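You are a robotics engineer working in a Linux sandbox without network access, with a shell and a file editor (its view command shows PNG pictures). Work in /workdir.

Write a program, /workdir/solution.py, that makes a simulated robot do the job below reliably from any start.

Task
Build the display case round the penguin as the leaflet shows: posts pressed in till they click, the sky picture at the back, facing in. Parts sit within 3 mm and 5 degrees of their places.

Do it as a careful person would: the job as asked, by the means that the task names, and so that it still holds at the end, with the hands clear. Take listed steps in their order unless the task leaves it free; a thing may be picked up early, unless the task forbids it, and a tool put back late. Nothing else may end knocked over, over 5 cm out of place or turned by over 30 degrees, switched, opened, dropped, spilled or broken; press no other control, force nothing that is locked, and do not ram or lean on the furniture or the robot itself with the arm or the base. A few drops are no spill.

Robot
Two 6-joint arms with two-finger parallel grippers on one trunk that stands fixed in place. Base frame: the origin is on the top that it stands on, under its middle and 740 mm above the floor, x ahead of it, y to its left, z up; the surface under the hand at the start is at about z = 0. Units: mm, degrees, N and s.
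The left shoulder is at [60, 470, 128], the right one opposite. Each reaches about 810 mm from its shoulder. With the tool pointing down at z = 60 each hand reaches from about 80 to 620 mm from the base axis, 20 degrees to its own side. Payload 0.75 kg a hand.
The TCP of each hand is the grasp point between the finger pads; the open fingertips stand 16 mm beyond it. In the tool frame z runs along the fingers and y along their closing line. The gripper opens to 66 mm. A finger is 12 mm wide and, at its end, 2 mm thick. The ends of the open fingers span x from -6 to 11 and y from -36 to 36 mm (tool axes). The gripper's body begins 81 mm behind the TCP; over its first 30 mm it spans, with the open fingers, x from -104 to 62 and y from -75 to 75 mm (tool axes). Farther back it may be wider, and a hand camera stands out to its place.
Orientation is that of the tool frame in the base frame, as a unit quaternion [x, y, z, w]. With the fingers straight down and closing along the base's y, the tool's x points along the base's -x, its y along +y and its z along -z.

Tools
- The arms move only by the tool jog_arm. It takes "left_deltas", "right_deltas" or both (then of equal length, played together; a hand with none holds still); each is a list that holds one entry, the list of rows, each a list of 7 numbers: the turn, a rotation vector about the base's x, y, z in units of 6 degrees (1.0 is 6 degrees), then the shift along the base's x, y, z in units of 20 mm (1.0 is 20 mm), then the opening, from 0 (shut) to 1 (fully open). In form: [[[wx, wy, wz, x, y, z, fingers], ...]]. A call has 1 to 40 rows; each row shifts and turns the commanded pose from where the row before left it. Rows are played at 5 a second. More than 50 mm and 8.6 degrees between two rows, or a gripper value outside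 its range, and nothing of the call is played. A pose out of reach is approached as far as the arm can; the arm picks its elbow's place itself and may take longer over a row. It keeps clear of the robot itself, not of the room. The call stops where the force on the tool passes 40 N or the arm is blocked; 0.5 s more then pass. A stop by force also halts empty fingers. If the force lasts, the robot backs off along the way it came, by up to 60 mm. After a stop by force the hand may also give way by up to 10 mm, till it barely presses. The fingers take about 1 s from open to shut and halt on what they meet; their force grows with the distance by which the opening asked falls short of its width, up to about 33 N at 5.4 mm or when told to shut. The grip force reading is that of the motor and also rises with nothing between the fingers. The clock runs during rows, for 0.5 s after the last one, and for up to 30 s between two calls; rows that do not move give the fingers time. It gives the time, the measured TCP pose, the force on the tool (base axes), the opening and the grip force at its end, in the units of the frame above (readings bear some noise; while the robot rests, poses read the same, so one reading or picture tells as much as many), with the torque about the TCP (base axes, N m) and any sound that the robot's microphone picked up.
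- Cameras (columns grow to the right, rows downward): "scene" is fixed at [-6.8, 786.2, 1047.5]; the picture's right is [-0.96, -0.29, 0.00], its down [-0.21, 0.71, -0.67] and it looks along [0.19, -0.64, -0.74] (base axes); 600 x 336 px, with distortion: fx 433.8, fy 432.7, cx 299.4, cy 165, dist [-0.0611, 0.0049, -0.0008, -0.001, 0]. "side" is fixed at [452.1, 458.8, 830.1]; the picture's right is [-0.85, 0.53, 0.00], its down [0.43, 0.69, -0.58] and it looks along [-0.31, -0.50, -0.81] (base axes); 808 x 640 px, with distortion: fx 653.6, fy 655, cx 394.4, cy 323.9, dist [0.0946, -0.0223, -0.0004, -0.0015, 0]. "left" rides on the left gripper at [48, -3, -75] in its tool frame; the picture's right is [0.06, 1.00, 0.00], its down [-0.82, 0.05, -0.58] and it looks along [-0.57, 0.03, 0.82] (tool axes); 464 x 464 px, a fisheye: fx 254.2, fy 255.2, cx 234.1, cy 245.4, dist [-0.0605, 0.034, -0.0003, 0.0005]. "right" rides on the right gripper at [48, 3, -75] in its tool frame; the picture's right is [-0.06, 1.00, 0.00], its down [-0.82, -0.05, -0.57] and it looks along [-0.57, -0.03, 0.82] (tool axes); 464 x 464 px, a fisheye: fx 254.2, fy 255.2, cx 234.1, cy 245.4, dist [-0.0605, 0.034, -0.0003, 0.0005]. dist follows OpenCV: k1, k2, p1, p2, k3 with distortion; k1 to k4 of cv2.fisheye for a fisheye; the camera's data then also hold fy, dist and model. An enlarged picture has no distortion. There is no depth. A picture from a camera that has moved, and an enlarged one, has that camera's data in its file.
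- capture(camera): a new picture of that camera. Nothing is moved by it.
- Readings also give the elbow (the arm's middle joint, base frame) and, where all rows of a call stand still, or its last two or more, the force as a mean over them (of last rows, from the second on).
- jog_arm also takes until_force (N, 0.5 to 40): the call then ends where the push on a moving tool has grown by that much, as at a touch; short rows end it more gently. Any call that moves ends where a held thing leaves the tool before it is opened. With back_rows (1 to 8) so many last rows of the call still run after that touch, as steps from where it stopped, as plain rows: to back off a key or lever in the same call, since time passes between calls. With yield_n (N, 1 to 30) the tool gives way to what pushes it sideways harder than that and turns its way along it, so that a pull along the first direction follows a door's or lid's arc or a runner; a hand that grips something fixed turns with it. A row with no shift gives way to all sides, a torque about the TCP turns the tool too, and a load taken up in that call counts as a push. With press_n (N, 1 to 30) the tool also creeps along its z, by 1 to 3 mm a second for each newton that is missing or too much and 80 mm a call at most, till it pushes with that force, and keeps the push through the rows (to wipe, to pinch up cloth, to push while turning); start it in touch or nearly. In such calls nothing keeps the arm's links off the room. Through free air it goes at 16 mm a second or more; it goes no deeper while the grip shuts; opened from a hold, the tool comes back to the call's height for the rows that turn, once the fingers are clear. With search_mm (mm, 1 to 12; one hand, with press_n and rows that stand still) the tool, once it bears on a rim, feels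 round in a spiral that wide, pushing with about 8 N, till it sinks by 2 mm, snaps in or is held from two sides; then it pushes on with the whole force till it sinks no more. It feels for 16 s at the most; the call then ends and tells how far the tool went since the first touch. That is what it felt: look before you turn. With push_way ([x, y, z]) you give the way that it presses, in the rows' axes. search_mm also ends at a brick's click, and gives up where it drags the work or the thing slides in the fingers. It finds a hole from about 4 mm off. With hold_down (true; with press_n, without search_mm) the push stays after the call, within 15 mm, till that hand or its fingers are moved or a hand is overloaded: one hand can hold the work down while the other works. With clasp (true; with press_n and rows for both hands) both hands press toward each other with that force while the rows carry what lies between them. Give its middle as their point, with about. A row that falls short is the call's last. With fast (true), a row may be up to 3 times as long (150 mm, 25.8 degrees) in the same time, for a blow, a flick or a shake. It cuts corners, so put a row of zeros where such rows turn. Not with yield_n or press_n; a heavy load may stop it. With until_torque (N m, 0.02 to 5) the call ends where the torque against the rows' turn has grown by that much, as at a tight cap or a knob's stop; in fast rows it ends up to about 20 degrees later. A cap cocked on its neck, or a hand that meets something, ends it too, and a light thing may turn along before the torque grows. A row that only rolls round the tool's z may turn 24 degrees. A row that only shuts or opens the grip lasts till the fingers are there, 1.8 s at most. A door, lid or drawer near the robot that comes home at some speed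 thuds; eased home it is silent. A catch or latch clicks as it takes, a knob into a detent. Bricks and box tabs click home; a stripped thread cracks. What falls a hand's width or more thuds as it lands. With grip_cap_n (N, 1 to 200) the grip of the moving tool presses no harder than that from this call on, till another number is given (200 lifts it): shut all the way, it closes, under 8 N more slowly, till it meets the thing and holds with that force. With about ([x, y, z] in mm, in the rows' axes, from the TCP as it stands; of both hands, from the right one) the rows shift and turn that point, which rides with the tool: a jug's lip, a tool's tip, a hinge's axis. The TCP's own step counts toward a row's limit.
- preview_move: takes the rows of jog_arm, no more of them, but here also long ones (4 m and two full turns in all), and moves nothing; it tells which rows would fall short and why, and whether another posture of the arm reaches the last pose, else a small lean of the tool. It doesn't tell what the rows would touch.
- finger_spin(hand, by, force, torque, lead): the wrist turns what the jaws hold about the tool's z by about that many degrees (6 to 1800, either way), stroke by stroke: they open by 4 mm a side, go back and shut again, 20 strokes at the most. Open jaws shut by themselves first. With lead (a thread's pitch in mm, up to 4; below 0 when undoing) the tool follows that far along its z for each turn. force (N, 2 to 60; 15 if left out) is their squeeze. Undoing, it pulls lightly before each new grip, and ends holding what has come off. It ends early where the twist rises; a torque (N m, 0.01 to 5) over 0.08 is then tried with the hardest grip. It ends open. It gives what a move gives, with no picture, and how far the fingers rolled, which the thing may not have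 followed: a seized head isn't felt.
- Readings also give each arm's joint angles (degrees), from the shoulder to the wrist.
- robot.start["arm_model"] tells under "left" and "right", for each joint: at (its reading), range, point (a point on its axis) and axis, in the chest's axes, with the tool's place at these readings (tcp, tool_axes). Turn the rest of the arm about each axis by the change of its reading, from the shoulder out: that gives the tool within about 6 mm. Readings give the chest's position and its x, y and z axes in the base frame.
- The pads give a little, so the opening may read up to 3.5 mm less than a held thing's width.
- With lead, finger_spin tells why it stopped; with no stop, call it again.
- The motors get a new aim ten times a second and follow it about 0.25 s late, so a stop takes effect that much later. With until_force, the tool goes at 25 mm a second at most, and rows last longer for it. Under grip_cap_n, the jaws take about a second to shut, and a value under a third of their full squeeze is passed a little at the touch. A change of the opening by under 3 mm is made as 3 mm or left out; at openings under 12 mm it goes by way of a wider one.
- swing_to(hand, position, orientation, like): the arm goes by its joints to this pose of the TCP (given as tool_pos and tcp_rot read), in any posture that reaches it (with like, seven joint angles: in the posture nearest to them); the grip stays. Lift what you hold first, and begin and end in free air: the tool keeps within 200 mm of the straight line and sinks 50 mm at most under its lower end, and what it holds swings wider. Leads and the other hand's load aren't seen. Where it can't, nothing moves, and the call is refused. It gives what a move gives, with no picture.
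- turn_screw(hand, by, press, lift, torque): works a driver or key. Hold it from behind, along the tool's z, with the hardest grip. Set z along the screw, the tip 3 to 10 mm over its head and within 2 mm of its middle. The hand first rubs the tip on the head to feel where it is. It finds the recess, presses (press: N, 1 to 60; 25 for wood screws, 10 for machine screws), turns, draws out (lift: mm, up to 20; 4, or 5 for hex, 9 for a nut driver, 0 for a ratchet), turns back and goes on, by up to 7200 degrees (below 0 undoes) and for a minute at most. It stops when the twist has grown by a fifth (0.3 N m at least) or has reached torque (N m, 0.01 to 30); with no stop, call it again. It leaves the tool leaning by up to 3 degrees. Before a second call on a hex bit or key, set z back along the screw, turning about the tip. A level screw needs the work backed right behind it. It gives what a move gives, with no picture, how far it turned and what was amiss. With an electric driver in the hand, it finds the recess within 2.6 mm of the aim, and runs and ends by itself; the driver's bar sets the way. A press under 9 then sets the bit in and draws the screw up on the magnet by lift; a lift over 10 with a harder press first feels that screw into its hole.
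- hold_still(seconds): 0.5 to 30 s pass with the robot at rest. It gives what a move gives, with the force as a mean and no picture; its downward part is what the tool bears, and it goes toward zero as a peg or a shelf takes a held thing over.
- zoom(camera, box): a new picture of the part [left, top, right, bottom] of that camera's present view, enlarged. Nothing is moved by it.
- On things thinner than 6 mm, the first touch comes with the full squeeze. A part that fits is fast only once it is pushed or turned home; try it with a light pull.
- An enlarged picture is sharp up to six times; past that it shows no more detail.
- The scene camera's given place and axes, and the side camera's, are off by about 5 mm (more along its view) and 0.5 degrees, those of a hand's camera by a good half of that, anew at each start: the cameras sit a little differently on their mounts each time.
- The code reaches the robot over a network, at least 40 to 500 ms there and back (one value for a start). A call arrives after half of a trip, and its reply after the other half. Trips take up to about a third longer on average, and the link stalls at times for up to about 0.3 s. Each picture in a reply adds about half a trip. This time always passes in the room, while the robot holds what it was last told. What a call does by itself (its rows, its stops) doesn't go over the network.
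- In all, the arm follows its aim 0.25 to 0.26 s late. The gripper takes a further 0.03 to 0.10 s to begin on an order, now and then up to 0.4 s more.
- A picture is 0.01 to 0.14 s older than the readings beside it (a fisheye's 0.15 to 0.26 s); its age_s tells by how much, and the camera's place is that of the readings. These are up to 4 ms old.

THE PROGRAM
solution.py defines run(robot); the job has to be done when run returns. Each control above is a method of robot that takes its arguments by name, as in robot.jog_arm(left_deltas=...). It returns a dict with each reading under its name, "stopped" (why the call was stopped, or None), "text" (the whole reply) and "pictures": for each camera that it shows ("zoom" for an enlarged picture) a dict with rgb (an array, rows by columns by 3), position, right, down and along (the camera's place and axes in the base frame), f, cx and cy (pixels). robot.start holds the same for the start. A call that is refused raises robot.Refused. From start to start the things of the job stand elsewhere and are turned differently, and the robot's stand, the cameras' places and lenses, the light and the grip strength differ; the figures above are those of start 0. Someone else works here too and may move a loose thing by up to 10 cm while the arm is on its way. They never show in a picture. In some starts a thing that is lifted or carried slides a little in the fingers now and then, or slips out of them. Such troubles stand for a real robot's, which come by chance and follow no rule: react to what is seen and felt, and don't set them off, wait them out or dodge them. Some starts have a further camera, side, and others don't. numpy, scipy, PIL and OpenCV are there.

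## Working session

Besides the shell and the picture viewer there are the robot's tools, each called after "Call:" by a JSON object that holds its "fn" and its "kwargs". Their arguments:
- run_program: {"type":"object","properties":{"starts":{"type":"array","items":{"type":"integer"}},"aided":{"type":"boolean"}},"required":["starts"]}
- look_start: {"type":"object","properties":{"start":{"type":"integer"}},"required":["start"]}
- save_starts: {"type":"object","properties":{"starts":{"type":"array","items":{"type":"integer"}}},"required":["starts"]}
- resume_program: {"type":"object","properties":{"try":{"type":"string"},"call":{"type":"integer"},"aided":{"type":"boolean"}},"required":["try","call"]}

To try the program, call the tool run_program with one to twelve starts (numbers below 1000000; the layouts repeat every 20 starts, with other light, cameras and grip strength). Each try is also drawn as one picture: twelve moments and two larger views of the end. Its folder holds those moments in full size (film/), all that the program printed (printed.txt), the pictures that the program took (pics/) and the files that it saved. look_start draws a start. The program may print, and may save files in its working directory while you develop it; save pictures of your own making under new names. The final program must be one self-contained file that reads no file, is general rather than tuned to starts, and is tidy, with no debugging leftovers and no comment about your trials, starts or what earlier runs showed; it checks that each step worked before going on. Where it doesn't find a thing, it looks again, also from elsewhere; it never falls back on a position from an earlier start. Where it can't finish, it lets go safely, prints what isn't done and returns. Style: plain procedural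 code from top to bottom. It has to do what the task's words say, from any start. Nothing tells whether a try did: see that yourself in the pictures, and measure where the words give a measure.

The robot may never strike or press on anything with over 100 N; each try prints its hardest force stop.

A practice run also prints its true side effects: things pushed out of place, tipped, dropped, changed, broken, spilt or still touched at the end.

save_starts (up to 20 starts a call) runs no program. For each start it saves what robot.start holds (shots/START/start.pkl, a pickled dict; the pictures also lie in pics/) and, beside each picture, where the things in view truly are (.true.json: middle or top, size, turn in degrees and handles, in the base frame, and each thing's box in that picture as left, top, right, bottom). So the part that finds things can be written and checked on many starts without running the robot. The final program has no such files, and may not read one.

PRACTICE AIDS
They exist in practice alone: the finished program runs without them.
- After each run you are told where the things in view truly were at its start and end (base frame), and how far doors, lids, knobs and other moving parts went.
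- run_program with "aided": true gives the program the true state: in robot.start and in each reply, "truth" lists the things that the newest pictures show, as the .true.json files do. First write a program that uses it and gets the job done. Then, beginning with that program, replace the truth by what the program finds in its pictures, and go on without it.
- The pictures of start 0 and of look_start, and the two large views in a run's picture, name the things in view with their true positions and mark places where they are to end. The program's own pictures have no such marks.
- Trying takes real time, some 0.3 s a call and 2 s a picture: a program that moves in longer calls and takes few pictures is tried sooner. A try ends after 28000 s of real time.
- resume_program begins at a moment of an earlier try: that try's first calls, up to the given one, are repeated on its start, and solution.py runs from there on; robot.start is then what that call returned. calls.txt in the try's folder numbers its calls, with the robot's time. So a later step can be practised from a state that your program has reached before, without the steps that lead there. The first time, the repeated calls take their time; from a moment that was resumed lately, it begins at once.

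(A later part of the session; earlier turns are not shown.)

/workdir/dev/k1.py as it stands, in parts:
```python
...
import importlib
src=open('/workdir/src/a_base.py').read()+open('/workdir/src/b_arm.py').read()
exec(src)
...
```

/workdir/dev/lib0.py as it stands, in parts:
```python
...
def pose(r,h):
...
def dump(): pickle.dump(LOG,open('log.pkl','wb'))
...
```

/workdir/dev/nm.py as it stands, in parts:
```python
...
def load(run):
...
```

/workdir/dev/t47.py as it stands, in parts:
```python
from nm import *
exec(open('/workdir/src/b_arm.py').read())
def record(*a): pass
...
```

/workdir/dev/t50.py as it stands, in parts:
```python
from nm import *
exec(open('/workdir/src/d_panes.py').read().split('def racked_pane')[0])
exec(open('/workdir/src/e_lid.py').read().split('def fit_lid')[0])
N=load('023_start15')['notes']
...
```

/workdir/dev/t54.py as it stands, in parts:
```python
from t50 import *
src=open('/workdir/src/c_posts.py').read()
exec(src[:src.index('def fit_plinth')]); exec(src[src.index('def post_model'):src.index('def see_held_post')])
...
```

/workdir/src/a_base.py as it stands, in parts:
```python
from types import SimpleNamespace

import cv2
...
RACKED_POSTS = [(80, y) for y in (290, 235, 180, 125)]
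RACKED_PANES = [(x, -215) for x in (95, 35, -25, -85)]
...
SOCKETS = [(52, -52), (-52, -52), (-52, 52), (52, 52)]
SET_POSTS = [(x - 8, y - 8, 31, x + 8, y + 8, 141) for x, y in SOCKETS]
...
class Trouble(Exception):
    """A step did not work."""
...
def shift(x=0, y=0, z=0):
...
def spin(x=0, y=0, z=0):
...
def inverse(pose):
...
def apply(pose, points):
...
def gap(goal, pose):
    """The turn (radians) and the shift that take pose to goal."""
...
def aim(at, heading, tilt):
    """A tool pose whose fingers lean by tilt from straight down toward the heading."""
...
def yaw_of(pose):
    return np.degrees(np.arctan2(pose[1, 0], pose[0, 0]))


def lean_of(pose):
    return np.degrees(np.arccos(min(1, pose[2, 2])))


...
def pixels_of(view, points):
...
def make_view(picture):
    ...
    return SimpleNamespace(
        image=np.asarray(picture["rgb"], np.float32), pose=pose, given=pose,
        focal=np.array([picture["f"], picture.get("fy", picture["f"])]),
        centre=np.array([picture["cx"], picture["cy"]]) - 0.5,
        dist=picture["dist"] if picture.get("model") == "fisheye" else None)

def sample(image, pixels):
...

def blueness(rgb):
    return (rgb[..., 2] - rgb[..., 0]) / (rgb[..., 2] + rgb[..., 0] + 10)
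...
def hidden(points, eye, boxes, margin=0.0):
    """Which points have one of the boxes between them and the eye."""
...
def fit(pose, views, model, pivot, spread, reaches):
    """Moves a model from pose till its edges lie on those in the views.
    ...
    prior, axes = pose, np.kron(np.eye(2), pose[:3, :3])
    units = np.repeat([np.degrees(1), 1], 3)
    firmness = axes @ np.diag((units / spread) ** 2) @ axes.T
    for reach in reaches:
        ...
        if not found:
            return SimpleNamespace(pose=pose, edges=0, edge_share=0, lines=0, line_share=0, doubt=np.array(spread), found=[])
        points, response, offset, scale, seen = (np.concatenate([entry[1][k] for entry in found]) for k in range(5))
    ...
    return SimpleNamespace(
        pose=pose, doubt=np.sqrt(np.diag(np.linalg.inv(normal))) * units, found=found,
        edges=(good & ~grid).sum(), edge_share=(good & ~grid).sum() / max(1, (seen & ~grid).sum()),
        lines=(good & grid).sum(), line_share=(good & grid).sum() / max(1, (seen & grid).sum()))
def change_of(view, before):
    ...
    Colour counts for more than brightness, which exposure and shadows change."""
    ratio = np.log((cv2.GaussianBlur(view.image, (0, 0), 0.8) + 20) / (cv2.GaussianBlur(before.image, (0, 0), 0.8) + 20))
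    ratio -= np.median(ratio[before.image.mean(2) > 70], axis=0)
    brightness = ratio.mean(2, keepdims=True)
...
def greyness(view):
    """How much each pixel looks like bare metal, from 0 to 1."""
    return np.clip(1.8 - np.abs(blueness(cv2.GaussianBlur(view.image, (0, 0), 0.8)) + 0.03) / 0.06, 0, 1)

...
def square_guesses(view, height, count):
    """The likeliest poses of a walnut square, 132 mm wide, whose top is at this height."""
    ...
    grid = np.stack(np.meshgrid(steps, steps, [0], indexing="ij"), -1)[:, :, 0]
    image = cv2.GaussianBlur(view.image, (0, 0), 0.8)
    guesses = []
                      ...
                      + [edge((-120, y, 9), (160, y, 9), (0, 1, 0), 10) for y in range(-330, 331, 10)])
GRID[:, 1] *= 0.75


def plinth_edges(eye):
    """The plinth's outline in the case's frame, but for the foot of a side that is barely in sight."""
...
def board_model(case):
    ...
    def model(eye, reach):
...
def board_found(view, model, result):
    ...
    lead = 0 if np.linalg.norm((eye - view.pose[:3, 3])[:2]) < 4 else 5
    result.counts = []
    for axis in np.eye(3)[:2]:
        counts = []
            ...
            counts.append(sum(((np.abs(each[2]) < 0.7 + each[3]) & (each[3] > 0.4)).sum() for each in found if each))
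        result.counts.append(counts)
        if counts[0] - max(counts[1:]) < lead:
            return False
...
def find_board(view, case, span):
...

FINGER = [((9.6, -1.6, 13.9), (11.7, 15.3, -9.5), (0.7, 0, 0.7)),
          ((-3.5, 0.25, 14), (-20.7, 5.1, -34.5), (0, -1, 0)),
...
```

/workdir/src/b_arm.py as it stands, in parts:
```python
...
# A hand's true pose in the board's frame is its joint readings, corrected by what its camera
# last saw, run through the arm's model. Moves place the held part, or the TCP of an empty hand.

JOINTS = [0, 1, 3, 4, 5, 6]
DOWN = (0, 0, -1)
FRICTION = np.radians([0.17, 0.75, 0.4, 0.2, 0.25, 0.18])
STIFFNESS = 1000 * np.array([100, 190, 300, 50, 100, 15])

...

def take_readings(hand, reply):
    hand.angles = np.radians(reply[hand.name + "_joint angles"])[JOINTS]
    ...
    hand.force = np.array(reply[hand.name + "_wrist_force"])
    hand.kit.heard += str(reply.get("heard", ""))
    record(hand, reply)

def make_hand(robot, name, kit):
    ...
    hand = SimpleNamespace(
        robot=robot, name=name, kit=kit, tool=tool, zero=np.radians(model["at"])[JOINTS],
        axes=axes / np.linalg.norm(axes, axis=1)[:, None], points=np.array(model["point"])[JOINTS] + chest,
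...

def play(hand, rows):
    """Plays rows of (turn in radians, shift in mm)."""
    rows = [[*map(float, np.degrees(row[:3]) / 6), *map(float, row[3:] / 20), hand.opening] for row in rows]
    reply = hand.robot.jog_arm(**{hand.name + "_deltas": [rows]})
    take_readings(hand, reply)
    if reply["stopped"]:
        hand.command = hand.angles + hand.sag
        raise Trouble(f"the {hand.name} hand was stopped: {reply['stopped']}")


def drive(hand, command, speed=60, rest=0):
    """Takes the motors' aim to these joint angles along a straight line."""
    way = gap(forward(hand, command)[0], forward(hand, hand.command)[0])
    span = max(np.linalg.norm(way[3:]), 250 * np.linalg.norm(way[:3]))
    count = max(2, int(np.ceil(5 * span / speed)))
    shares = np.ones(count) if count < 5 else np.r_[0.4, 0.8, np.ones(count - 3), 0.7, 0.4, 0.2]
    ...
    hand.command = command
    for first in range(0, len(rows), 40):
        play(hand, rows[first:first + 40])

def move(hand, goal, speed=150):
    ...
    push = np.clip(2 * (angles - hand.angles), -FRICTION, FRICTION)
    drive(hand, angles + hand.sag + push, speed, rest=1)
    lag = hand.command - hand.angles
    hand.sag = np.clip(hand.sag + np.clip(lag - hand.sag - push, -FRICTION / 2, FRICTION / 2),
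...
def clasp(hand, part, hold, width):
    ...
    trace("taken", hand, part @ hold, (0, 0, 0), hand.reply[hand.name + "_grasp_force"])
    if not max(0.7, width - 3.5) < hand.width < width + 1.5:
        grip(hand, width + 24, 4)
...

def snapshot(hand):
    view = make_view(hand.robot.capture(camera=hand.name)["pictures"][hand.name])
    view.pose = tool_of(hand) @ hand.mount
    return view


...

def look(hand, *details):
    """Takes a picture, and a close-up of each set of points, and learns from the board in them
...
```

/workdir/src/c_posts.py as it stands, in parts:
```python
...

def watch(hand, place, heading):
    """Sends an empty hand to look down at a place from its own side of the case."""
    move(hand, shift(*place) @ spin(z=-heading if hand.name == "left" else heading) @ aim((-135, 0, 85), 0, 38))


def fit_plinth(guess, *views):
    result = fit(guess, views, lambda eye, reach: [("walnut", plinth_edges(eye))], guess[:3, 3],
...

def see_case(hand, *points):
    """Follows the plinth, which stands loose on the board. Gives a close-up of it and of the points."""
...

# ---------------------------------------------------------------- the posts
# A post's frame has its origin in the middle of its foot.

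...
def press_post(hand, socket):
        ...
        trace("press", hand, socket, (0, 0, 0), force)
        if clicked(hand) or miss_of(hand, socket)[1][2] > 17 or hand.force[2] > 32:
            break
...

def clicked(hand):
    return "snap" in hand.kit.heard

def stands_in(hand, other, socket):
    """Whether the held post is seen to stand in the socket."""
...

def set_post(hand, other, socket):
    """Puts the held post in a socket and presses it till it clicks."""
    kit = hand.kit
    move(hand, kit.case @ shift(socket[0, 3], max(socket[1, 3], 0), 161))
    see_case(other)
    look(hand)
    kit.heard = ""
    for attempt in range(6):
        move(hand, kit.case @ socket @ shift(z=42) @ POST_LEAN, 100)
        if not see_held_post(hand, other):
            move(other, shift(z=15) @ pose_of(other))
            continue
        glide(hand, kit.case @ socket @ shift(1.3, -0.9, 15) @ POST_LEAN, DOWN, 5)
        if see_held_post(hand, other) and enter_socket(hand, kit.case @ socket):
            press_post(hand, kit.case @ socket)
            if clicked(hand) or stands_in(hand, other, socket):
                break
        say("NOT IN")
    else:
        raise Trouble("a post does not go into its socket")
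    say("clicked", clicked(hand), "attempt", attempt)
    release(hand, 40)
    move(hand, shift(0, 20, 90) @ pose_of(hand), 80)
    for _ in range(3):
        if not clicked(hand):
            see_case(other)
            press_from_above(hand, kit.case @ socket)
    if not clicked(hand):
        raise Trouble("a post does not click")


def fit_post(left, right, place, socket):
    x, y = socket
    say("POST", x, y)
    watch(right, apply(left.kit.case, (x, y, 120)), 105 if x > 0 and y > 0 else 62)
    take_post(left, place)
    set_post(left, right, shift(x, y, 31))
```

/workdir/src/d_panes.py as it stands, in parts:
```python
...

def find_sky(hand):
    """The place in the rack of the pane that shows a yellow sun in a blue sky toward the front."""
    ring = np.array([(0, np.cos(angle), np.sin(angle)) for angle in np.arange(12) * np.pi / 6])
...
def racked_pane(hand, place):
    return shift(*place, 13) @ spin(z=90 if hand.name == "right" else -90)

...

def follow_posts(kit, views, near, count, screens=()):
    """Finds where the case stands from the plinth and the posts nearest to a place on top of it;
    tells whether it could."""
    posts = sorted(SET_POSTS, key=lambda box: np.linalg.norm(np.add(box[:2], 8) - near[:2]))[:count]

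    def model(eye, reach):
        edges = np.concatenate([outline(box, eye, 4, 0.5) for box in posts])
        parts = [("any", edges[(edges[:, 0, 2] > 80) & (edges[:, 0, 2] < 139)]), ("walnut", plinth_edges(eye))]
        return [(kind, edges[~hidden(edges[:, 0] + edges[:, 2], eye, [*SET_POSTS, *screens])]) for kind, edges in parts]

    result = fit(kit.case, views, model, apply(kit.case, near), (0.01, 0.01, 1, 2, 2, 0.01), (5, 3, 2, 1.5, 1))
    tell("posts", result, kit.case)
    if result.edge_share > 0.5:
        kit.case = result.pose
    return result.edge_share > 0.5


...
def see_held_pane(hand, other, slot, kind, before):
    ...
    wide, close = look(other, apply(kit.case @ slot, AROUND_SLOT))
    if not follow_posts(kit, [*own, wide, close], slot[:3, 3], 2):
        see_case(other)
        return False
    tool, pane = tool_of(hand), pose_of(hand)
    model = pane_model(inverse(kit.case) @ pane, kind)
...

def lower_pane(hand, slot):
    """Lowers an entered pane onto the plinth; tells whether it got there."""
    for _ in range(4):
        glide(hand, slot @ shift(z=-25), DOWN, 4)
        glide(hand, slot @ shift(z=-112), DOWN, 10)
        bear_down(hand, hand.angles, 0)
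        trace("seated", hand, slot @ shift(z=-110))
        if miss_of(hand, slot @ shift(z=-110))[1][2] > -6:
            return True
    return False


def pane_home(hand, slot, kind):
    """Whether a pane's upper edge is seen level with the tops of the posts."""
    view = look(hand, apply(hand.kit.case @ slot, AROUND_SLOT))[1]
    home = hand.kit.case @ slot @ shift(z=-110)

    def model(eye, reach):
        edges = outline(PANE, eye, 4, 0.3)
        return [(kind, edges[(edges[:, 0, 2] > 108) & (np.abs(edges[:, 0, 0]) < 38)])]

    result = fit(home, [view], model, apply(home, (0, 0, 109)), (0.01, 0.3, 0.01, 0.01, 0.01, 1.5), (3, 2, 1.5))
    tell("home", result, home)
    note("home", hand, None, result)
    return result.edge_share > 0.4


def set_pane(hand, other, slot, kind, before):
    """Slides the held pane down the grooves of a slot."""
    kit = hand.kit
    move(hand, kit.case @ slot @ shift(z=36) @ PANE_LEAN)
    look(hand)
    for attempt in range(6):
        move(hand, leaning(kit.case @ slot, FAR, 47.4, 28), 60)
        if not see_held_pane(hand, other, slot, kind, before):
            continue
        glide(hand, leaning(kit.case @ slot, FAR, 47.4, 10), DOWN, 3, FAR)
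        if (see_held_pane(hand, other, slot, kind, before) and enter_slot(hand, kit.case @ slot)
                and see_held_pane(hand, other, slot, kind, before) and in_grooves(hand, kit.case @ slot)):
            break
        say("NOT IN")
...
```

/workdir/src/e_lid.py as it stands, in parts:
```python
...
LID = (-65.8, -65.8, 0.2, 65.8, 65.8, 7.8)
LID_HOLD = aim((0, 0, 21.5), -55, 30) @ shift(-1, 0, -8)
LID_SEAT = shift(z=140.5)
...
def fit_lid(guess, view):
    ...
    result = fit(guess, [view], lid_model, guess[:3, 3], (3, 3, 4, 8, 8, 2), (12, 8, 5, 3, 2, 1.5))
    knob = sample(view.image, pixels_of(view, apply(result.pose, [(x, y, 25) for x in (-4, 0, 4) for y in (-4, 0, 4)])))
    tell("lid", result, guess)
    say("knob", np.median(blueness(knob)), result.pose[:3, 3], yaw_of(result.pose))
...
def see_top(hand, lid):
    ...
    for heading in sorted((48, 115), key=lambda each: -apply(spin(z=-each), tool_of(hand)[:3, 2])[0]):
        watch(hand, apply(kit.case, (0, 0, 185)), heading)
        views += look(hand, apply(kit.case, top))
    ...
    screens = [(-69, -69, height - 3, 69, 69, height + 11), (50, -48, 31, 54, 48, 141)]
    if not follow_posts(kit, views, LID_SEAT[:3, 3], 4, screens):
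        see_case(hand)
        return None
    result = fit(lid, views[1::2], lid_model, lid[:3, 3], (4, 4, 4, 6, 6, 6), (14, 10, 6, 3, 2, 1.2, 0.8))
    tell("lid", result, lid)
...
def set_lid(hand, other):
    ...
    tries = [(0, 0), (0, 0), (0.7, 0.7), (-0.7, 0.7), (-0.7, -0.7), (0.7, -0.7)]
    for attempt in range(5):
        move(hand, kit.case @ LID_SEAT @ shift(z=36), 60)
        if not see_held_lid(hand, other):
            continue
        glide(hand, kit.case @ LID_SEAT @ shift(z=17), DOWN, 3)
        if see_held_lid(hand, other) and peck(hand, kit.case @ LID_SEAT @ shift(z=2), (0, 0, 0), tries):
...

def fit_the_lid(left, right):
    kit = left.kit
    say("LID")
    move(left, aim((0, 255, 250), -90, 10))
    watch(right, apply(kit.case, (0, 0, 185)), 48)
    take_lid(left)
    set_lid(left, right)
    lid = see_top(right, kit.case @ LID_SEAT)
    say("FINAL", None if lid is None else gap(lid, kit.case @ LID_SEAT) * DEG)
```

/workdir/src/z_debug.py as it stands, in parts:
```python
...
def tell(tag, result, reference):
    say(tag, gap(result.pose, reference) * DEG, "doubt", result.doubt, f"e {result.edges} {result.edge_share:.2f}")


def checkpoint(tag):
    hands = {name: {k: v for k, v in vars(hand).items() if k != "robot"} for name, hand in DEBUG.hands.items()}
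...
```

```bash
cd /workdir/dev; cat > t61.py <<'E'
from t50 import *
def fit_plinth(guess, *views):
    return fit(guess, views, lambda eye, reach: [("walnut", plinth_edges(eye))], guess[:3, 3],
                 (0.01, 0.01, 5, 5, 5, 0.01), (14, 10, 6, 4, 2.5, 1.5)[2 * (len(views) - 1):])
for run in sys.argv[1:]:
    N=load(run)['notes']; print(run)
    c=[np.linalg.norm((inverse(n['result']['pose'])@n['v'].pose)[:3,3]*0+(n['result']['pose']@n['v'].pose-n['v'].pose)[:3,3]) for n in N if n['tag']=='look']
    print('corrections',np.percentile(c,[50,90,100]), 'lines',np.percentile([n['result']['lines'] for n in N if n['tag']=='look'],[0,5]),np.percentile([n['result']['edge_share'] for n in N if n['tag']=='look'],[0,5]))
    I=[i-4 for i,n in enumerate(N) if n['tag']=='post'][::2]+[i-2 for i,n in enumerate(N) if n['tag']=='pane'][::3]+[i-k for i,n in enumerate(N) if n['tag']=='lid' for k in (4,2)][:2]
    for i in I:
        w=N[i]['v']; cl=N[i+1]['v']; case=N[i+2]['case']
        r=fit_plinth(case,w); rc=fit_plinth(case,cl)
        G=[fit_plinth(g@shift(z=-31),w) for g in square_guesses(w,31,5)]
        G=sorted([g for g in G if np.linalg.norm(gap(g.pose,case)[3:])<200],key=lambda g:-g.edges*g.edge_share)
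        F=[fit_plinth(case@shift(*d),w) for d in ((30,0),(-30,0),(0,30),(0,-30))]
        print(i,N[i]['hand'][0],f"close {rc.edges} {rc.edge_share:.2f} wide {r.edges} {r.edge_share:.2f} |",*[f"{np.linalg.norm(gap(g.pose,case)[3:]):.0f}mm {g.edges} {g.edge_share:.2f};" for g in G[:2]],'| off',*[f"{g.edge_share:.2f}" for g in F if np.linalg.norm(gap(g.pose,case)[3:])>3])
E
python3 t61.py 027_start100 027_start107; grep -h " case " ../runs/027*/say.txt | awk '{print $NF}' | sort -n | awk '{a[NR]=$1} END{print a[1],a[5],a[10],a[int(NR/2)],NR}'; grep -h " posts " ../runs/027*/say.txt | awk '{print $NF}' | sort -n | awk '{a[NR]=$1} END{print a[1],a[5],a[10],a[int(NR/2)],NR}';  grep -h " pane " ../runs/027*/say.txt | awk '{print $NF}' | sort -n | awk '{a[NR]=$1} END{print a[1],a[5],a[10],a[int(NR/2)],NR}'; grep -h " post " ../runs/027*/say.txt | awk '{print $NF}' | sort -n | awk '{a[NR]=$1} END{print a[1],a[5],a[10],a[int(NR/2)],NR}';  grep -h " lid " ../runs/027_start109/say.txt | awk '{print $(NF-1),$NF}' | tr '\n' ';'
```

```text
027_start100
corrections [ 0.91  6.54 25.24] lines [117.  299.2] [0.47 0.52]
8 r close 55 0.93 wide 52 0.88 | 1mm 52 0.88; 178mm 22 0.36; | off 0.49 0.28 0.52
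23 r close 51 0.93 wide 51 0.93 | 0mm 51 0.93; 189mm 22 0.35; | off 0.43 0.51 0.45
38 r close 35 0.95 wide 34 0.92 | 0mm 34 0.92; | off 0.26 0.35 0.43 0.47
53 r close 30 0.81 wide 31 0.84 | 0mm 31 0.84; 196mm 18 0.31; | off 0.51 0.46 0.37 0.15
70 l close 0 0.00 wide 15 0.71 | 0mm 15 0.71; | off 0.52 0.29 0.35 0.32
91 r close 0 0.00 wide 11 0.52 | 1mm 11 0.52; | off 0.48 0.52 0.34 0.30
112 l close 0 0.00 wide 11 0.52 | | off 0.48 0.32 0.30 0.15
133 l close 2 1.00 wide 24 0.63 | 190mm 21 0.36; | off 0.49 0.50 0.24 0.26
151 r close 8 0.38 wide 8 0.38 | 141mm 31 0.57; | off 0.16 0.14 0.41 0.19
153 r close 22 0.54 wide 28 0.64 | 133mm 16 0.38; 196mm 5 0.12; | off 0.37 0.38 0.36 0.21
027_start107
corrections [0.83 4.02 7.32] lines [168.  356.4] [0.49 0.55]
8 r close 57 0.95 wide 54 0.90 | 0mm 54 0.90; 25mm 31 0.52; | off 0.44 0.25 0.52
23 r close 51 0.94 wide 50 0.93 | 0mm 50 0.93; | off 0.37 0.44 0.44
38 r close 34 0.92 wide 34 0.92 | 1mm 34 0.92; | off 0.29 0.35 0.43 0.53
53 r close 31 0.84 wide 33 0.89 | 0mm 33 0.89; | off 0.46 0.40 0.32 0.15
70 l close 0 0.00 wide 16 0.76 | 0mm 16 0.76; | off 0.52 0.19 0.20 0.32
91 l close 7 0.30 wide 26 0.63 | 0mm 26 0.63; 41mm 9 0.21; | off 0.46 0.68 0.20 0.15
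112 l close 0 0.00 wide 11 0.55 | | off 0.48 0.19 0.30 0.32
133 l close 0 0.00 wide 26 0.68 | | off 0.49 0.63 0.29 0.21
154 r close 8 0.38 wide 8 0.38 | 149mm 30 0.56; | off 0.16 0.24 0.39 0.24
156 r close 25 0.68 wide 25 0.66 | 186mm 19 0.44; 197mm 16 0.40; | off 0.64 0.53 0.41 0.18
0.59 0.62 0.63 0.90 126
0.67 0.71 0.73 0.80 90
0.72 0.78 0.8 0.88 72
0.78 0.84 0.86 0.92 48
85 0.94;31 0.43;26 0.41;51 0.57;75 0.83;73 0.91;62 0.70;125 0.69;146 0.81;174 0.97;
```

```bash
cd /workdir/src; mkdir -p old3; cp *.py old3/; python3 - <<'E'
import re
def sub(f,a,b):
    s=open(f).read(); assert s.count(a)==1,(f,a,s.count(a)); open(f,'w').write(s.replace(a,b))
def between(f,a,b,new):
    s=open(f).read(); i=s.index(a); j=s.index(b,i) if b else len(s); open(f,'w').write(s[:i]+new+s[j:])

# ---- base
sub('a_base.py','from types import SimpleNamespace\n','''"""Builds the display case round the penguin: four posts, the sky pane, three clear panes, the lid.

The joint readings are too coarse for fits this close, so the hands' cameras steer. The work board's
grid tells each hand where it is, and while one hand holds a part, the other watches from the side.
"""
from contextlib import suppress
from types import SimpleNamespace
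''')
between('a_base.py','def lean_of','\n# ----','')
sub('a_base.py','''    return np.degrees(np.arctan2(pose[1, 0], pose[0, 0]))


\n# ----''','''    return np.degrees(np.arctan2(pose[1, 0], pose[0, 0]))


# ----''')
sub('a_base.py',''', line_share=0, doubt=np.array(spread), found=[])''',''', line_share=0)''')
sub('a_base.py','''        pose=pose, doubt=np.sqrt(np.diag(np.linalg.inv(normal))) * units, found=found,
''','''        pose=pose,
        found=found,  # debug
''')
sub('a_base.py','''    units = np.repeat([np.degrees(1), 1], 3)
    firmness = axes @ np.diag((units / spread) ** 2) @ axes.T''','''    firmness = axes @ np.diag((np.repeat([np.degrees(1), 1], 3) / spread) ** 2) @ axes.T''')
sub('a_base.py','    result.counts = []\n','')
sub('a_base.py','        result.counts.append(counts)\n','')
sub('a_base.py','''    ratio = np.log((cv2.GaussianBlur(view.image, (0, 0), 0.8) + 20) / (cv2.GaussianBlur(before.image, (0, 0), 0.8) + 20))
''','''    ratio = np.log((smooth(view) + 20) / (smooth(before) + 20))
''')
sub('a_base.py','blueness(cv2.GaussianBlur(view.image, (0, 0), 0.8))','blueness(smooth(view))')
sub('a_base.py','image = cv2.GaussianBlur(view.image, (0, 0), 0.8)','image = smooth(view)')
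sub('a_base.py','def blueness(rgb):','''def smooth(view):
    return cv2.GaussianBlur(view.image, (0, 0), 0.8)


def blueness(rgb):''')
s=open('a_base.py').read(); i=s.index('FINGER = ['); F=s[i:]; s=s[:i].rstrip()+'\n'
s=s.replace('GRID[:, 1] *= 0.75\n','GRID[:, 1] *= 0.75\n'+F); open('a_base.py','w').write(s)

# ---- arm
between('b_arm.py','def play(','def drive(','''def play(hand, rows):
    """Plays rows of (turn in radians, shift in mm); tells whether nothing stopped them."""
    rows = [[*map(float, np.degrees(row[:3]) / 6), *map(float, row[3:] / 20), hand.opening] for row in rows]
    reply = hand.robot.jog_arm(**{hand.name + "_deltas": [rows]})
    take_readings(hand, reply)
    if reply["stopped"]:
        take_readings(hand, hand.robot.hold_still(seconds=1))
        hand.command = hand.angles + hand.sag
    if hand.origin is not None and hand.width < EMPTY:
        release(hand, 40)
        raise Trouble(f"a part has slipped out of the {hand.name} hand")
    return not reply["stopped"]


''')
sub('b_arm.py','DOWN = (0, 0, -1)\n','DOWN = (0, 0, -1)\nEMPTY = 0.7\n')
sub('b_arm.py','max(0.7, width - 3.5)','max(EMPTY, width - 3.5)')
sub('b_arm.py','''    for first in range(0, len(rows), 40):
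        play(hand, rows[first:first + 40])''','''    return all(play(hand, rows[first:first + 40]) for first in range(0, len(rows), 40))''')
sub('b_arm.py','''along a straight line."""''','''along a straight line; tells whether it got there."""''')
sub('b_arm.py','''    drive(hand, angles + hand.sag + push, speed, rest=1)
''','''    if not drive(hand, angles + hand.sag + push, speed, rest=1):
        raise Trouble(f"the {hand.name} hand was stopped on its way")
''')
sub('b_arm.py','''def snapshot(hand):
    view = make_view(hand.robot.capture(camera=hand.name)["pictures"][hand.name])
''','''def snapshot(hand):
    reply = hand.robot.capture(camera=hand.name)
    listen(hand, reply)
    view = make_view(reply["pictures"][hand.name])
''')
sub('b_arm.py','''def take_readings(hand, reply):''','''def listen(hand, reply):
    hand.kit.clicked |= "snap" in str(reply.get("heard"))


def take_readings(hand, reply):''')
sub('b_arm.py','''    hand.kit.heard += str(reply.get("heard", ""))
''','''    listen(hand, reply)
''')
between('b_arm.py','def look(',None,'''def sight_board(hand, spans):
    """A view that shows the board, and the board's fit in it. The board is sought as far afield as
    each of the spans in turn, and the hand rises after each picture that fails."""
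    for span in spans:
        view = snapshot(hand)
        board = find_board(view, hand.kit.case, span)
        if board is not None:
            return view, board
        say("LOST", span)
        note("lost", hand, view)
        move(hand, shift(z=20) @ pose_of(hand), 60)
    raise Trouble(f"the {hand.name} hand's camera does not see the board")


def look(hand, *details):
    """Takes a picture, and a close-up of each set of points, and learns from the board in them
    where the hand truly is. Gives the views."""
    wide, board = sight_board(hand, (0, 108, 108))
    views, eye = [wide, *(close_up(hand, wide, points) for points in details)], wide.pose[:3, 3]
    if details:
        board = fit(board.pose, views, board_model(hand.kit.case), eye, (1, 1, 1, 3, 3, 3), (2, 1.5))
    for view in views:
        view.pose = inverse(board.pose) @ view.pose
    moved = (eye - wide.pose[:3, 3])[:2]
    if np.linalg.norm(moved) > 40:
        say("BOARD MOVED", moved)
        for each in hand.kit.hands:
            each.board = each.board @ shift(*moved)
    hand.error = backward(hand, hand.board @ wide.pose @ inverse(hand.mount)) - hand.angles
    for view in views:  # debug
        note("look", hand, view, board)
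    return views


def calibrate(hand):
    """Finds how the camera sits beside the fingers and where the board lies."""
    for _ in range(5):
        view = snapshot(hand)
        view.pose = hand.mount
        fingers = fit(np.eye(4), [view], finger_model(hand.width), np.zeros(3), (0.3, 0.3, 0.3, 4, 4, 4),
                      (8, 8, 6, 4, 3, 2, 1.5))
        say("fingers", round(fingers.edge_share, 2))
        if fingers.edge_share >= 0.75:
            break
        move(hand, shift(-15, 25 * hand.side, 10) @ pose_of(hand))
    else:
        raise Trouble(f"the {hand.name} hand's camera does not make out its fingers")
    hand.mount = inverse(fingers.pose) @ hand.mount
    view, board = sight_board(hand, (108, 108, 156, 156))
    note("calibrate", hand, view, board)
    camera = inverse(board.pose) @ view.pose
    x, y, _ = (hand.board @ view.pose)[:3, 3] - camera[:3, 3]
    hand.board = shift(x, y)
    hand.error = backward(hand, hand.board @ camera @ inverse(hand.mount)) - hand.angles


def park(hand):
    """Rises and goes to the hand's own side. From there an empty hand overlooks the case."""
    spot = np.array([0, 230 * hand.side, 275])
    rise = spot[2] - tool_of(hand)[2, 3]
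    if rise > 0:
        move(hand, shift(z=rise) @ pose_of(hand), 80)
    if hand.origin is None:
        grip(hand, 66, 1)
        move(hand, aim(spot, -90 * hand.side, 10))
    else:
        move(hand, shift(*spot - tool_of(hand)[:3, 3]) @ pose_of(hand))
''')
sub('b_arm.py','robot=robot, name=name, kit=kit, tool=tool, zero=np.radians(model["at"])[JOINTS],','''robot=robot, name=name, side=1 if name == "left" else -1, kit=kit,
        tool=tool, zero=np.radians(model["at"])[JOINTS],''')
sub('b_arm.py','''# last saw, run through the arm's model. Moves place the held part, or the TCP of an empty hand.
''','''# last saw, run through the arm's model. Moves place the held part, or the TCP of an empty hand.
# A hand's origin is the pose that its part was taken from, and None while it is empty.
''')

# ---- plinth and posts
between('c_posts.py','def watch(','def fit_plinth','''def watch(hand, place, heading):
    """Sends an empty hand to look down at a place on the case from its own side."""
    move(hand, shift(*apply(hand.kit.case, place)) @ spin(z=-heading * hand.side) @ aim((-135, 0, 85), 0, 38))


''')
between('c_posts.py','def see_case(','\n# ---------------------------------------------------------------- the posts','''def find_case(hand):
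    """Seeks the plinth, which stands loose, all round its last place; tells whether it is seen."""
    kit = hand.kit
    view = look(hand)[0]
    guesses = [kit.case] + [guess @ shift(z=-31) for guess in square_guesses(view, 31, 5)]
    results = [fit_plinth(guess, view) for guess in guesses if np.linalg.norm(gap(guess, kit.case)[3:]) < 120]
    result = max(results, key=lambda each: each.edges * each.edge_share)
    if result.edges < 20 or result.edge_share < 0.5:
        return False
    kit.case = result.pose
    return True


def see_case(hand, *points):
    """Follows small shifts of the plinth. Gives a close-up of it and of the points."""
    kit = hand.kit
    corners = apply(kit.case, [(x, y, z) for x in (-70, 70) for y in (-70, 70) for z in (9, 70)])
    view = look(hand, [*corners, *points])[1]
    result = fit_plinth(kit.case, view)
    if result.edges < 15 or result.edge_share < 0.55:
        raise Trouble("the plinth is not to be seen")
    kit.case = result.pose
    return view

''')
between('c_posts.py','def clicked(','def stands_in','')
s=open('c_posts.py').read().replace('clicked(hand)','hand.kit.clicked'); open('c_posts.py','w').write(s)
between('c_posts.py','def set_post(',None,'''def set_post(hand, other, socket):
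    """Puts the held post in a socket, presses it down and lets go."""
    kit = hand.kit
    move(hand, kit.case @ shift(socket[0, 3], max(socket[1, 3], 0), 161))
    see_case(other)
    look(hand)
    for _ in range(4):
        move(hand, kit.case @ socket @ shift(z=42) @ POST_LEAN, 100)
        if not see_held_post(hand, other):
            say("NOT SEEN")
            move(other, shift(z=15) @ pose_of(other))
            continue
        glide(hand, kit.case @ socket @ shift(1.3, -0.9, 15) @ POST_LEAN, DOWN, 5)
        if see_held_post(hand, other) and enter_socket(hand, kit.case @ socket):
            with suppress(Trouble):
                press_post(hand, kit.case @ socket)
            if kit.clicked or hand.origin is None or stands_in(hand, other, socket):
                break
        say("NOT IN")
    else:
        raise Trouble("a post does not go into its socket")
    say("clicked", kit.clicked)
    release(hand, 40)
    move(hand, shift(0, 20, 90) @ pose_of(hand), 80)


def watch_socket(hand, socket):
    x, y, _ = socket[:3, 3]
    watch(hand, (x, y, 120), 105 if x > 0 and y > 0 else 62)


def fit_post(left, right, place, socket):
    say("POST", socket[:2, 3])
    watch_socket(right, socket)
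    if left.origin is None:
        left.kit.clicked = False
        take_post(left, place)
    set_post(left, right, socket)


def check_post(left, right, socket):
    """Makes sure that a post has clicked."""
    if not left.kit.clicked:
        watch_socket(right, socket)
        see_case(right)
        press_from_above(left, left.kit.case @ socket)
    if not left.kit.clicked:
        raise Trouble("a post does not click")
''')

# ---- panes
sub('d_panes.py','''def find_sky(hand):
    """The place''','''def find_sky(hand):
    """The place''')
sub('d_panes.py','''spin(z=90 if hand.name == "right" else -90)''','''spin(z=-90 * hand.side)''')
between('d_panes.py','def follow_posts','    posts = sorted','''def follow_posts(kit, views, near, count, screens=()):
    """Finds where the case stands from the plinth and the posts nearest to a place on top of it."""
''')
sub('d_panes.py','''    if result.edge_share > 0.5:
        kit.case = result.pose
    return result.edge_share > 0.5
''','''    if result.edge_share < 0.55:
        raise Trouble("the posts are not to be seen")
    kit.case = result.pose
''')
sub('d_panes.py','''        parts = [("any", edges[(edges[:, 0, 2] > 80) & (edges[:, 0, 2] < 139)]), ("walnut", plinth_edges(eye))]
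        return [(kind, edges[~hidden(edges[:, 0] + edges[:, 2], eye, [*SET_POSTS, *screens])]) for kind, edges in parts]
''','''        parts = [("any", edges[(edges[:, 0, 2] > 80) & (edges[:, 0, 2] < 139)]), ("walnut", plinth_edges(eye))]
        return [(kind, edges[~hidden(edges[:, 0] + edges[:, 2], eye, [*SET_POSTS, *screens])])
                for kind, edges in parts]
''')
sub('d_panes.py','''    if not follow_posts(kit, [*own, wide, close], slot[:3, 3], 2):
        see_case(other)
        return False
''','''    follow_posts(kit, [*own, wide, close], slot[:3, 3], 2)
''')
between('d_panes.py','def lower_pane',None,'''def lower_pane(hand, slot):
    """Lowers an entered pane onto the plinth."""
    for _ in range(4):
        glide(hand, slot @ shift(z=-25), DOWN, 4)
        glide(hand, slot @ shift(z=-112), DOWN, 10)
        bear_down(hand, hand.angles, 0)
        trace("seated", hand, slot @ shift(z=-110))
        if miss_of(hand, slot @ shift(z=-110))[1][2] > -8:
            return
    raise Trouble("a pane sticks in its grooves")


def set_pane(hand, other, slot, kind, before):
    """Slides the held pane down the grooves of a slot and lets go."""
    kit = hand.kit
    move(hand, kit.case @ slot @ shift(z=36) @ PANE_LEAN)
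    look(hand)
    for _ in range(4):
        move(hand, leaning(kit.case @ slot, FAR, 47.4, 28), 60)
        if not see_held_pane(hand, other, slot, kind, before):
            say("NOT SEEN")
            continue
        glide(hand, leaning(kit.case @ slot, FAR, 47.4, 10), DOWN, 3, FAR)
        if (see_held_pane(hand, other, slot, kind, before) and enter_slot(hand, kit.case @ slot)
                and see_held_pane(hand, other, slot, kind, before) and in_grooves(hand, kit.case @ slot)):
            break
        say("NOT IN")
        bear_down(hand, hand.angles, 0)
        move(hand, shift(z=25) @ pose_of(hand), 40)
    else:
        raise Trouble("a pane does not go into its grooves")
    try:
        lower_pane(hand, kit.case @ slot)
    except Trouble:
        if hand.origin is not None:
            raise
    release(hand, 20)
    away = shift(*(kit.case @ slot)[:3, :3] @ (-15, 0, 60))
    move(hand, away @ pose_of(hand), 80)
    grip(hand, 66, 1)
    move(hand, away @ pose_of(hand))


def fit_pane(left, right, place, side):
    """Takes a pane to one side of the case. Gives the hand that watched."""
    slot, kit = SLOTS[side], left.kit
    holding = [each for each in kit.hands if each.origin is not None]
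    hand, hold = plan_pane(holding or (kit.hands if side == "left" else [right]), place, slot)
    other = left if hand is right else right
    say("PANE", side, hand.name, hold[:3, 3])
    if hand is left and not holding:
        move(right, aim((60, -380, 260), 45, 10))
        take_pane(hand, place, hold)
        lift_pane(hand)
        move(hand, kit.case @ shift(-100, 120, 180) @ spin(z=-45))
    if side == "right" and not holding:
        move(right, aim((0, -260, 260), 70, 30))
    watch(other, slot[:3, 3], WATCHED_FROM[side])
    before = [snapshot(other)]
    if hand.origin is None:
        take_pane(hand, place, hold)
        before.append(snapshot(other))
        lift_pane(hand)
    set_pane(hand, other, slot, "any" if side == "back" else "tinted", before)
    return other


def pane_home(hand, slot):
    """Whether a pane's upper edge is seen level with the tops of the posts."""
    view = look(hand, apply(slot, AROUND_SLOT))[1]
    points = np.stack(np.meshgrid(np.linspace(-34, 34, 70), [0], np.linspace(-3, 3, 13), indexing="ij"), -1)
    colours = np.log(sample(smooth(view), pixels_of(view, apply(slot, points[:, 0]))) + 10)
    steps = np.linalg.norm(np.median(colours[:, 3:] - colours[:, :-3], axis=0), axis=1)
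    say("home", round(steps.max(), 3))
    return steps.max() > 0.09


def check_pane(hand, side):
    """Makes sure, from up to three places, that a pane is all the way down."""
    slot = SLOTS[side]
    for height in (0, 30, 60):
        watch(hand, slot[:3, 3] + (0, 0, height), WATCHED_FROM[side])
        if pane_home(hand, hand.kit.case @ slot):
            return
    raise Trouble("a pane is not seen to be down")
''')

# ---- lid
sub('e_lid.py','''    knob = sample(view.image, pixels_of(view, apply(result.pose, [(x, y, 25) for x in (-4, 0, 4) for y in (-4, 0, 4)])))
''','''    knob = sample(view.image, pixels_of(view, apply(result.pose, KNOB_TOP)))
''')
sub('e_lid.py','LID_HOLD =','KNOB_TOP = [(x, y, 25) for x in (-4, 0, 4) for y in (-4, 0, 4)]\nLID_HOLD =')
sub('e_lid.py','watch(hand, apply(kit.case, (0, 0, 185)), heading)','watch(hand, (0, 0, 185), heading)')
sub('e_lid.py','''    if not follow_posts(kit, views, LID_SEAT[:3, 3], 4, screens):
        see_case(hand)
        return None
''','''    follow_posts(kit, views, LID_SEAT[:3, 3], 4, screens)
''')
sub('e_lid.py','for attempt in range(5):','for _ in range(4):')
sub('e_lid.py','''        if not see_held_lid(hand, other):
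''','''        if not see_held_lid(hand, other):
            say("NOT SEEN")
''')
between('e_lid.py','def fit_the_lid',None,'''def fit_the_lid(left, right):
    say("LID")
    park(left)
    watch(right, (0, 0, 185), 48)
    if left.origin is None:
        take_lid(left)
    set_lid(left, right)


def check_lid(left, right):
    """Makes sure that the lid lies flat on the posts; if it lies amiss, it is set again."""
    kit = left.kit
    if left.origin is not None:
        fit_the_lid(left, right)
    for _ in range(3):
        lid = see_top(right, kit.case @ LID_SEAT)
        if lid is None:
            continue
        miss = gap(lid, kit.case @ LID_SEAT)
        say("FINAL", miss * DEG)
        if np.linalg.norm(miss[:3]) < np.radians(1.5) and np.linalg.norm(miss[3:]) < 2.5:
            return
        watch(right, (0, 0, 185), 48)
        if reach_lid(left, lid):
            move(left, shift(z=40) @ pose_of(left), 40)
            set_lid(left, right)
    raise Trouble("the lid is not seen to lie on the posts")
''')
open('f_job.py','w').write('''

# ---------------------------------------------------------------- the job

def survey(kit):
    """Takes both hands aside and finds the case anew."""
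    for hand in kit.hands:
        park(hand)
    if not any(find_case(hand) for hand in kit.hands if hand.origin is None):
        say("CASE NOT FOUND")
        return False
    return True


def persist(kit, step, *arguments):
    """Does a step. If it goes wrong, the hands draw back, look again and take it up anew."""
    for _ in range(3):
        try:
            return step(*arguments)
        except Trouble as trouble:  # debug
            say("RETRY", trouble)
            survey(kit)  # debug
        except Trouble:
            survey(kit)
    return step(*arguments)


def put_back(hand):
    """Returns the held part to where it was taken from."""
    for height in (165, 36):
        move(hand, shift(z=height) @ hand.origin)
        with suppress(Trouble):
            look(hand)
    peck(hand, shift(z=1) @ hand.origin, (0, 0, 0), [(0, 0), (1, 1), (-1, 1), (-1, -1), (1, -1)])
    trace("back", hand, hand.origin)
    bear_down(hand, hand.angles, 0)
    release(hand, hand.width + 20)


def build(kit, undone):
    """Builds the case, and strikes each part off the list once it is in place."""
    left, right = kit.hands
    calibrate(left)
    calibrate(right)
    sky = persist(kit, find_sky, right)
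    clear = [place for place in RACKED_PANES if place != sky]
    survey(kit)
    for place, (x, y) in zip(RACKED_POSTS, SOCKETS):
        persist(kit, fit_post, left, right, place, shift(x, y, 31))
        persist(kit, check_post, left, right, shift(x, y, 31))
        undone.pop(0)
    survey(kit)
    for place, side in ((sky, "back"), (clear[2], "left"), (clear[0], "right"), (clear[1], "front")):
        watcher = persist(kit, fit_pane, left, right, place, side)
        persist(kit, check_pane, watcher, side)
        undone.pop(0)
    persist(kit, fit_the_lid, left, right)
    persist(kit, check_lid, left, right)
    undone.pop(0)


def run(robot):
    kit = SimpleNamespace(case=np.eye(4), clicked=False)
    kit.hands = [make_hand(robot, name, kit) for name in ("left", "right")]
    undone = ["back right post", "front right post", "front left post", "back left post",
              "sky pane", "left pane", "right pane", "front pane", "lid"]
    try:
        build(kit, undone)
        print("The display case is built.")
    except (Trouble, robot.Refused) as trouble:
        say("TROUBLE", trouble)
        print(f"Stopped, since {trouble}. Not done: {', '.join(undone)}.")
    for hand in sorted(kit.hands, key=lambda each: each.origin is not None):
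        with suppress(Trouble, robot.Refused):
            park(hand)
            if hand.origin is not None:
                put_back(hand)
                park(hand)
''')
sub('z_debug.py','''"doubt", result.doubt, ''','')
between('z_debug.py','def checkpoint',None,'''plain_run = run


def run(robot):
    try:
        plain_run(Counted(robot))
    finally:
        pickle.dump(dict(notes=NOTES), open("notes.pkl", "wb"))
''')
E
cat > mk <<'E'
#!/bin/bash
# mk [extra.py] : debug build ; mk final : stripped build
cd /workdir/src
if [ "$1" = final ]; then cat a_base.py b_arm.py c_posts.py d_panes.py e_lid.py f_job.py | grep -vE '^\s*(say|tell|note|trace|record)\(|# debug$' > ../solution.py
else cat a_base.py b_arm.py c_posts.py d_panes.py e_lid.py f_job.py z_debug.py $1 > ../solution.py; fi
python3 ../dev/lint.py ../solution.py
E
python3 - <<'E'
def sub(f,a,b):
    s=open(f).read(); assert s.count(a)==1,(f,a,s.count(a)); open(f,'w').write(s.replace(a,b))
sub('/workdir/src/f_job.py','''    if not any(find_case(hand) for hand in kit.hands if hand.origin is None):
        say("CASE NOT FOUND")
        return False
    return True
''','''    for hand in kit.hands:
        if hand.origin is None and find_case(hand):
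            break
''')
E
./mk final; ./mk; cat ../dev/lint.py | head -30
cat > ../dev/sm <<'E'
#!/bin/bash
# sm BATCH : one line of events for each try
for r in /workdir/runs/$1*; do echo -n "${r##*start}: "; grep -E "POST|PANE|LID|clicked|peck|NOT|home|FINAL|TROUBLE|RETRY|LOST|MOVED|!!|fingers" $r/say.txt | sed 's/  */ /g; s/^ //' | awk '$4=="POST"{printf "P "; next} $4=="PANE"{printf "| %s%s ",$5,substr($6,1,1); next} $4=="LID"{printf "| LID "; next} $4=="clicked"{if($5!="True")printf "noclick "; next} /snap/{next} $4=="home"{if($5<0.15)printf "h%s ",$5; next} $4=="fingers"{if($5<0.85)printf "f%s ",$5; next} $4=="FINAL"{$1=$2=$3=$4=""; printf "%s", $0; next} {$2=""; printf "<%s> ", $0}'; echo; done
E
chmod +x ../dev/sm
```

```text
unused []
long lines []
unused []
long lines [1038, 1416]
import ast,sys,builtins,symtable
src=open(sys.argv[1]).read(); top=symtable.symtable(src,'x','exec')
defined={s.get_name() for s in top.get_symbols() if s.is_assigned() or s.is_imported() or s.is_namespace()}|set(dir(builtins))
used=set()
def walk(t):
    for s in t.get_symbols():
        if s.is_referenced() and (s.is_global() or t is top):
            used.add(s.get_name())
            if s.get_name() not in defined: print('undefined',s.get_name(),'in',t.get_name())
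    for c in t.get_children(): walk(c)
walk(top)
print('unused',sorted(n for n in defined-used-set(dir(builtins)) if n!='run'))
print('long lines',[i+1 for i,l in enumerate(src.split('\n')) if len(l)>120])
```

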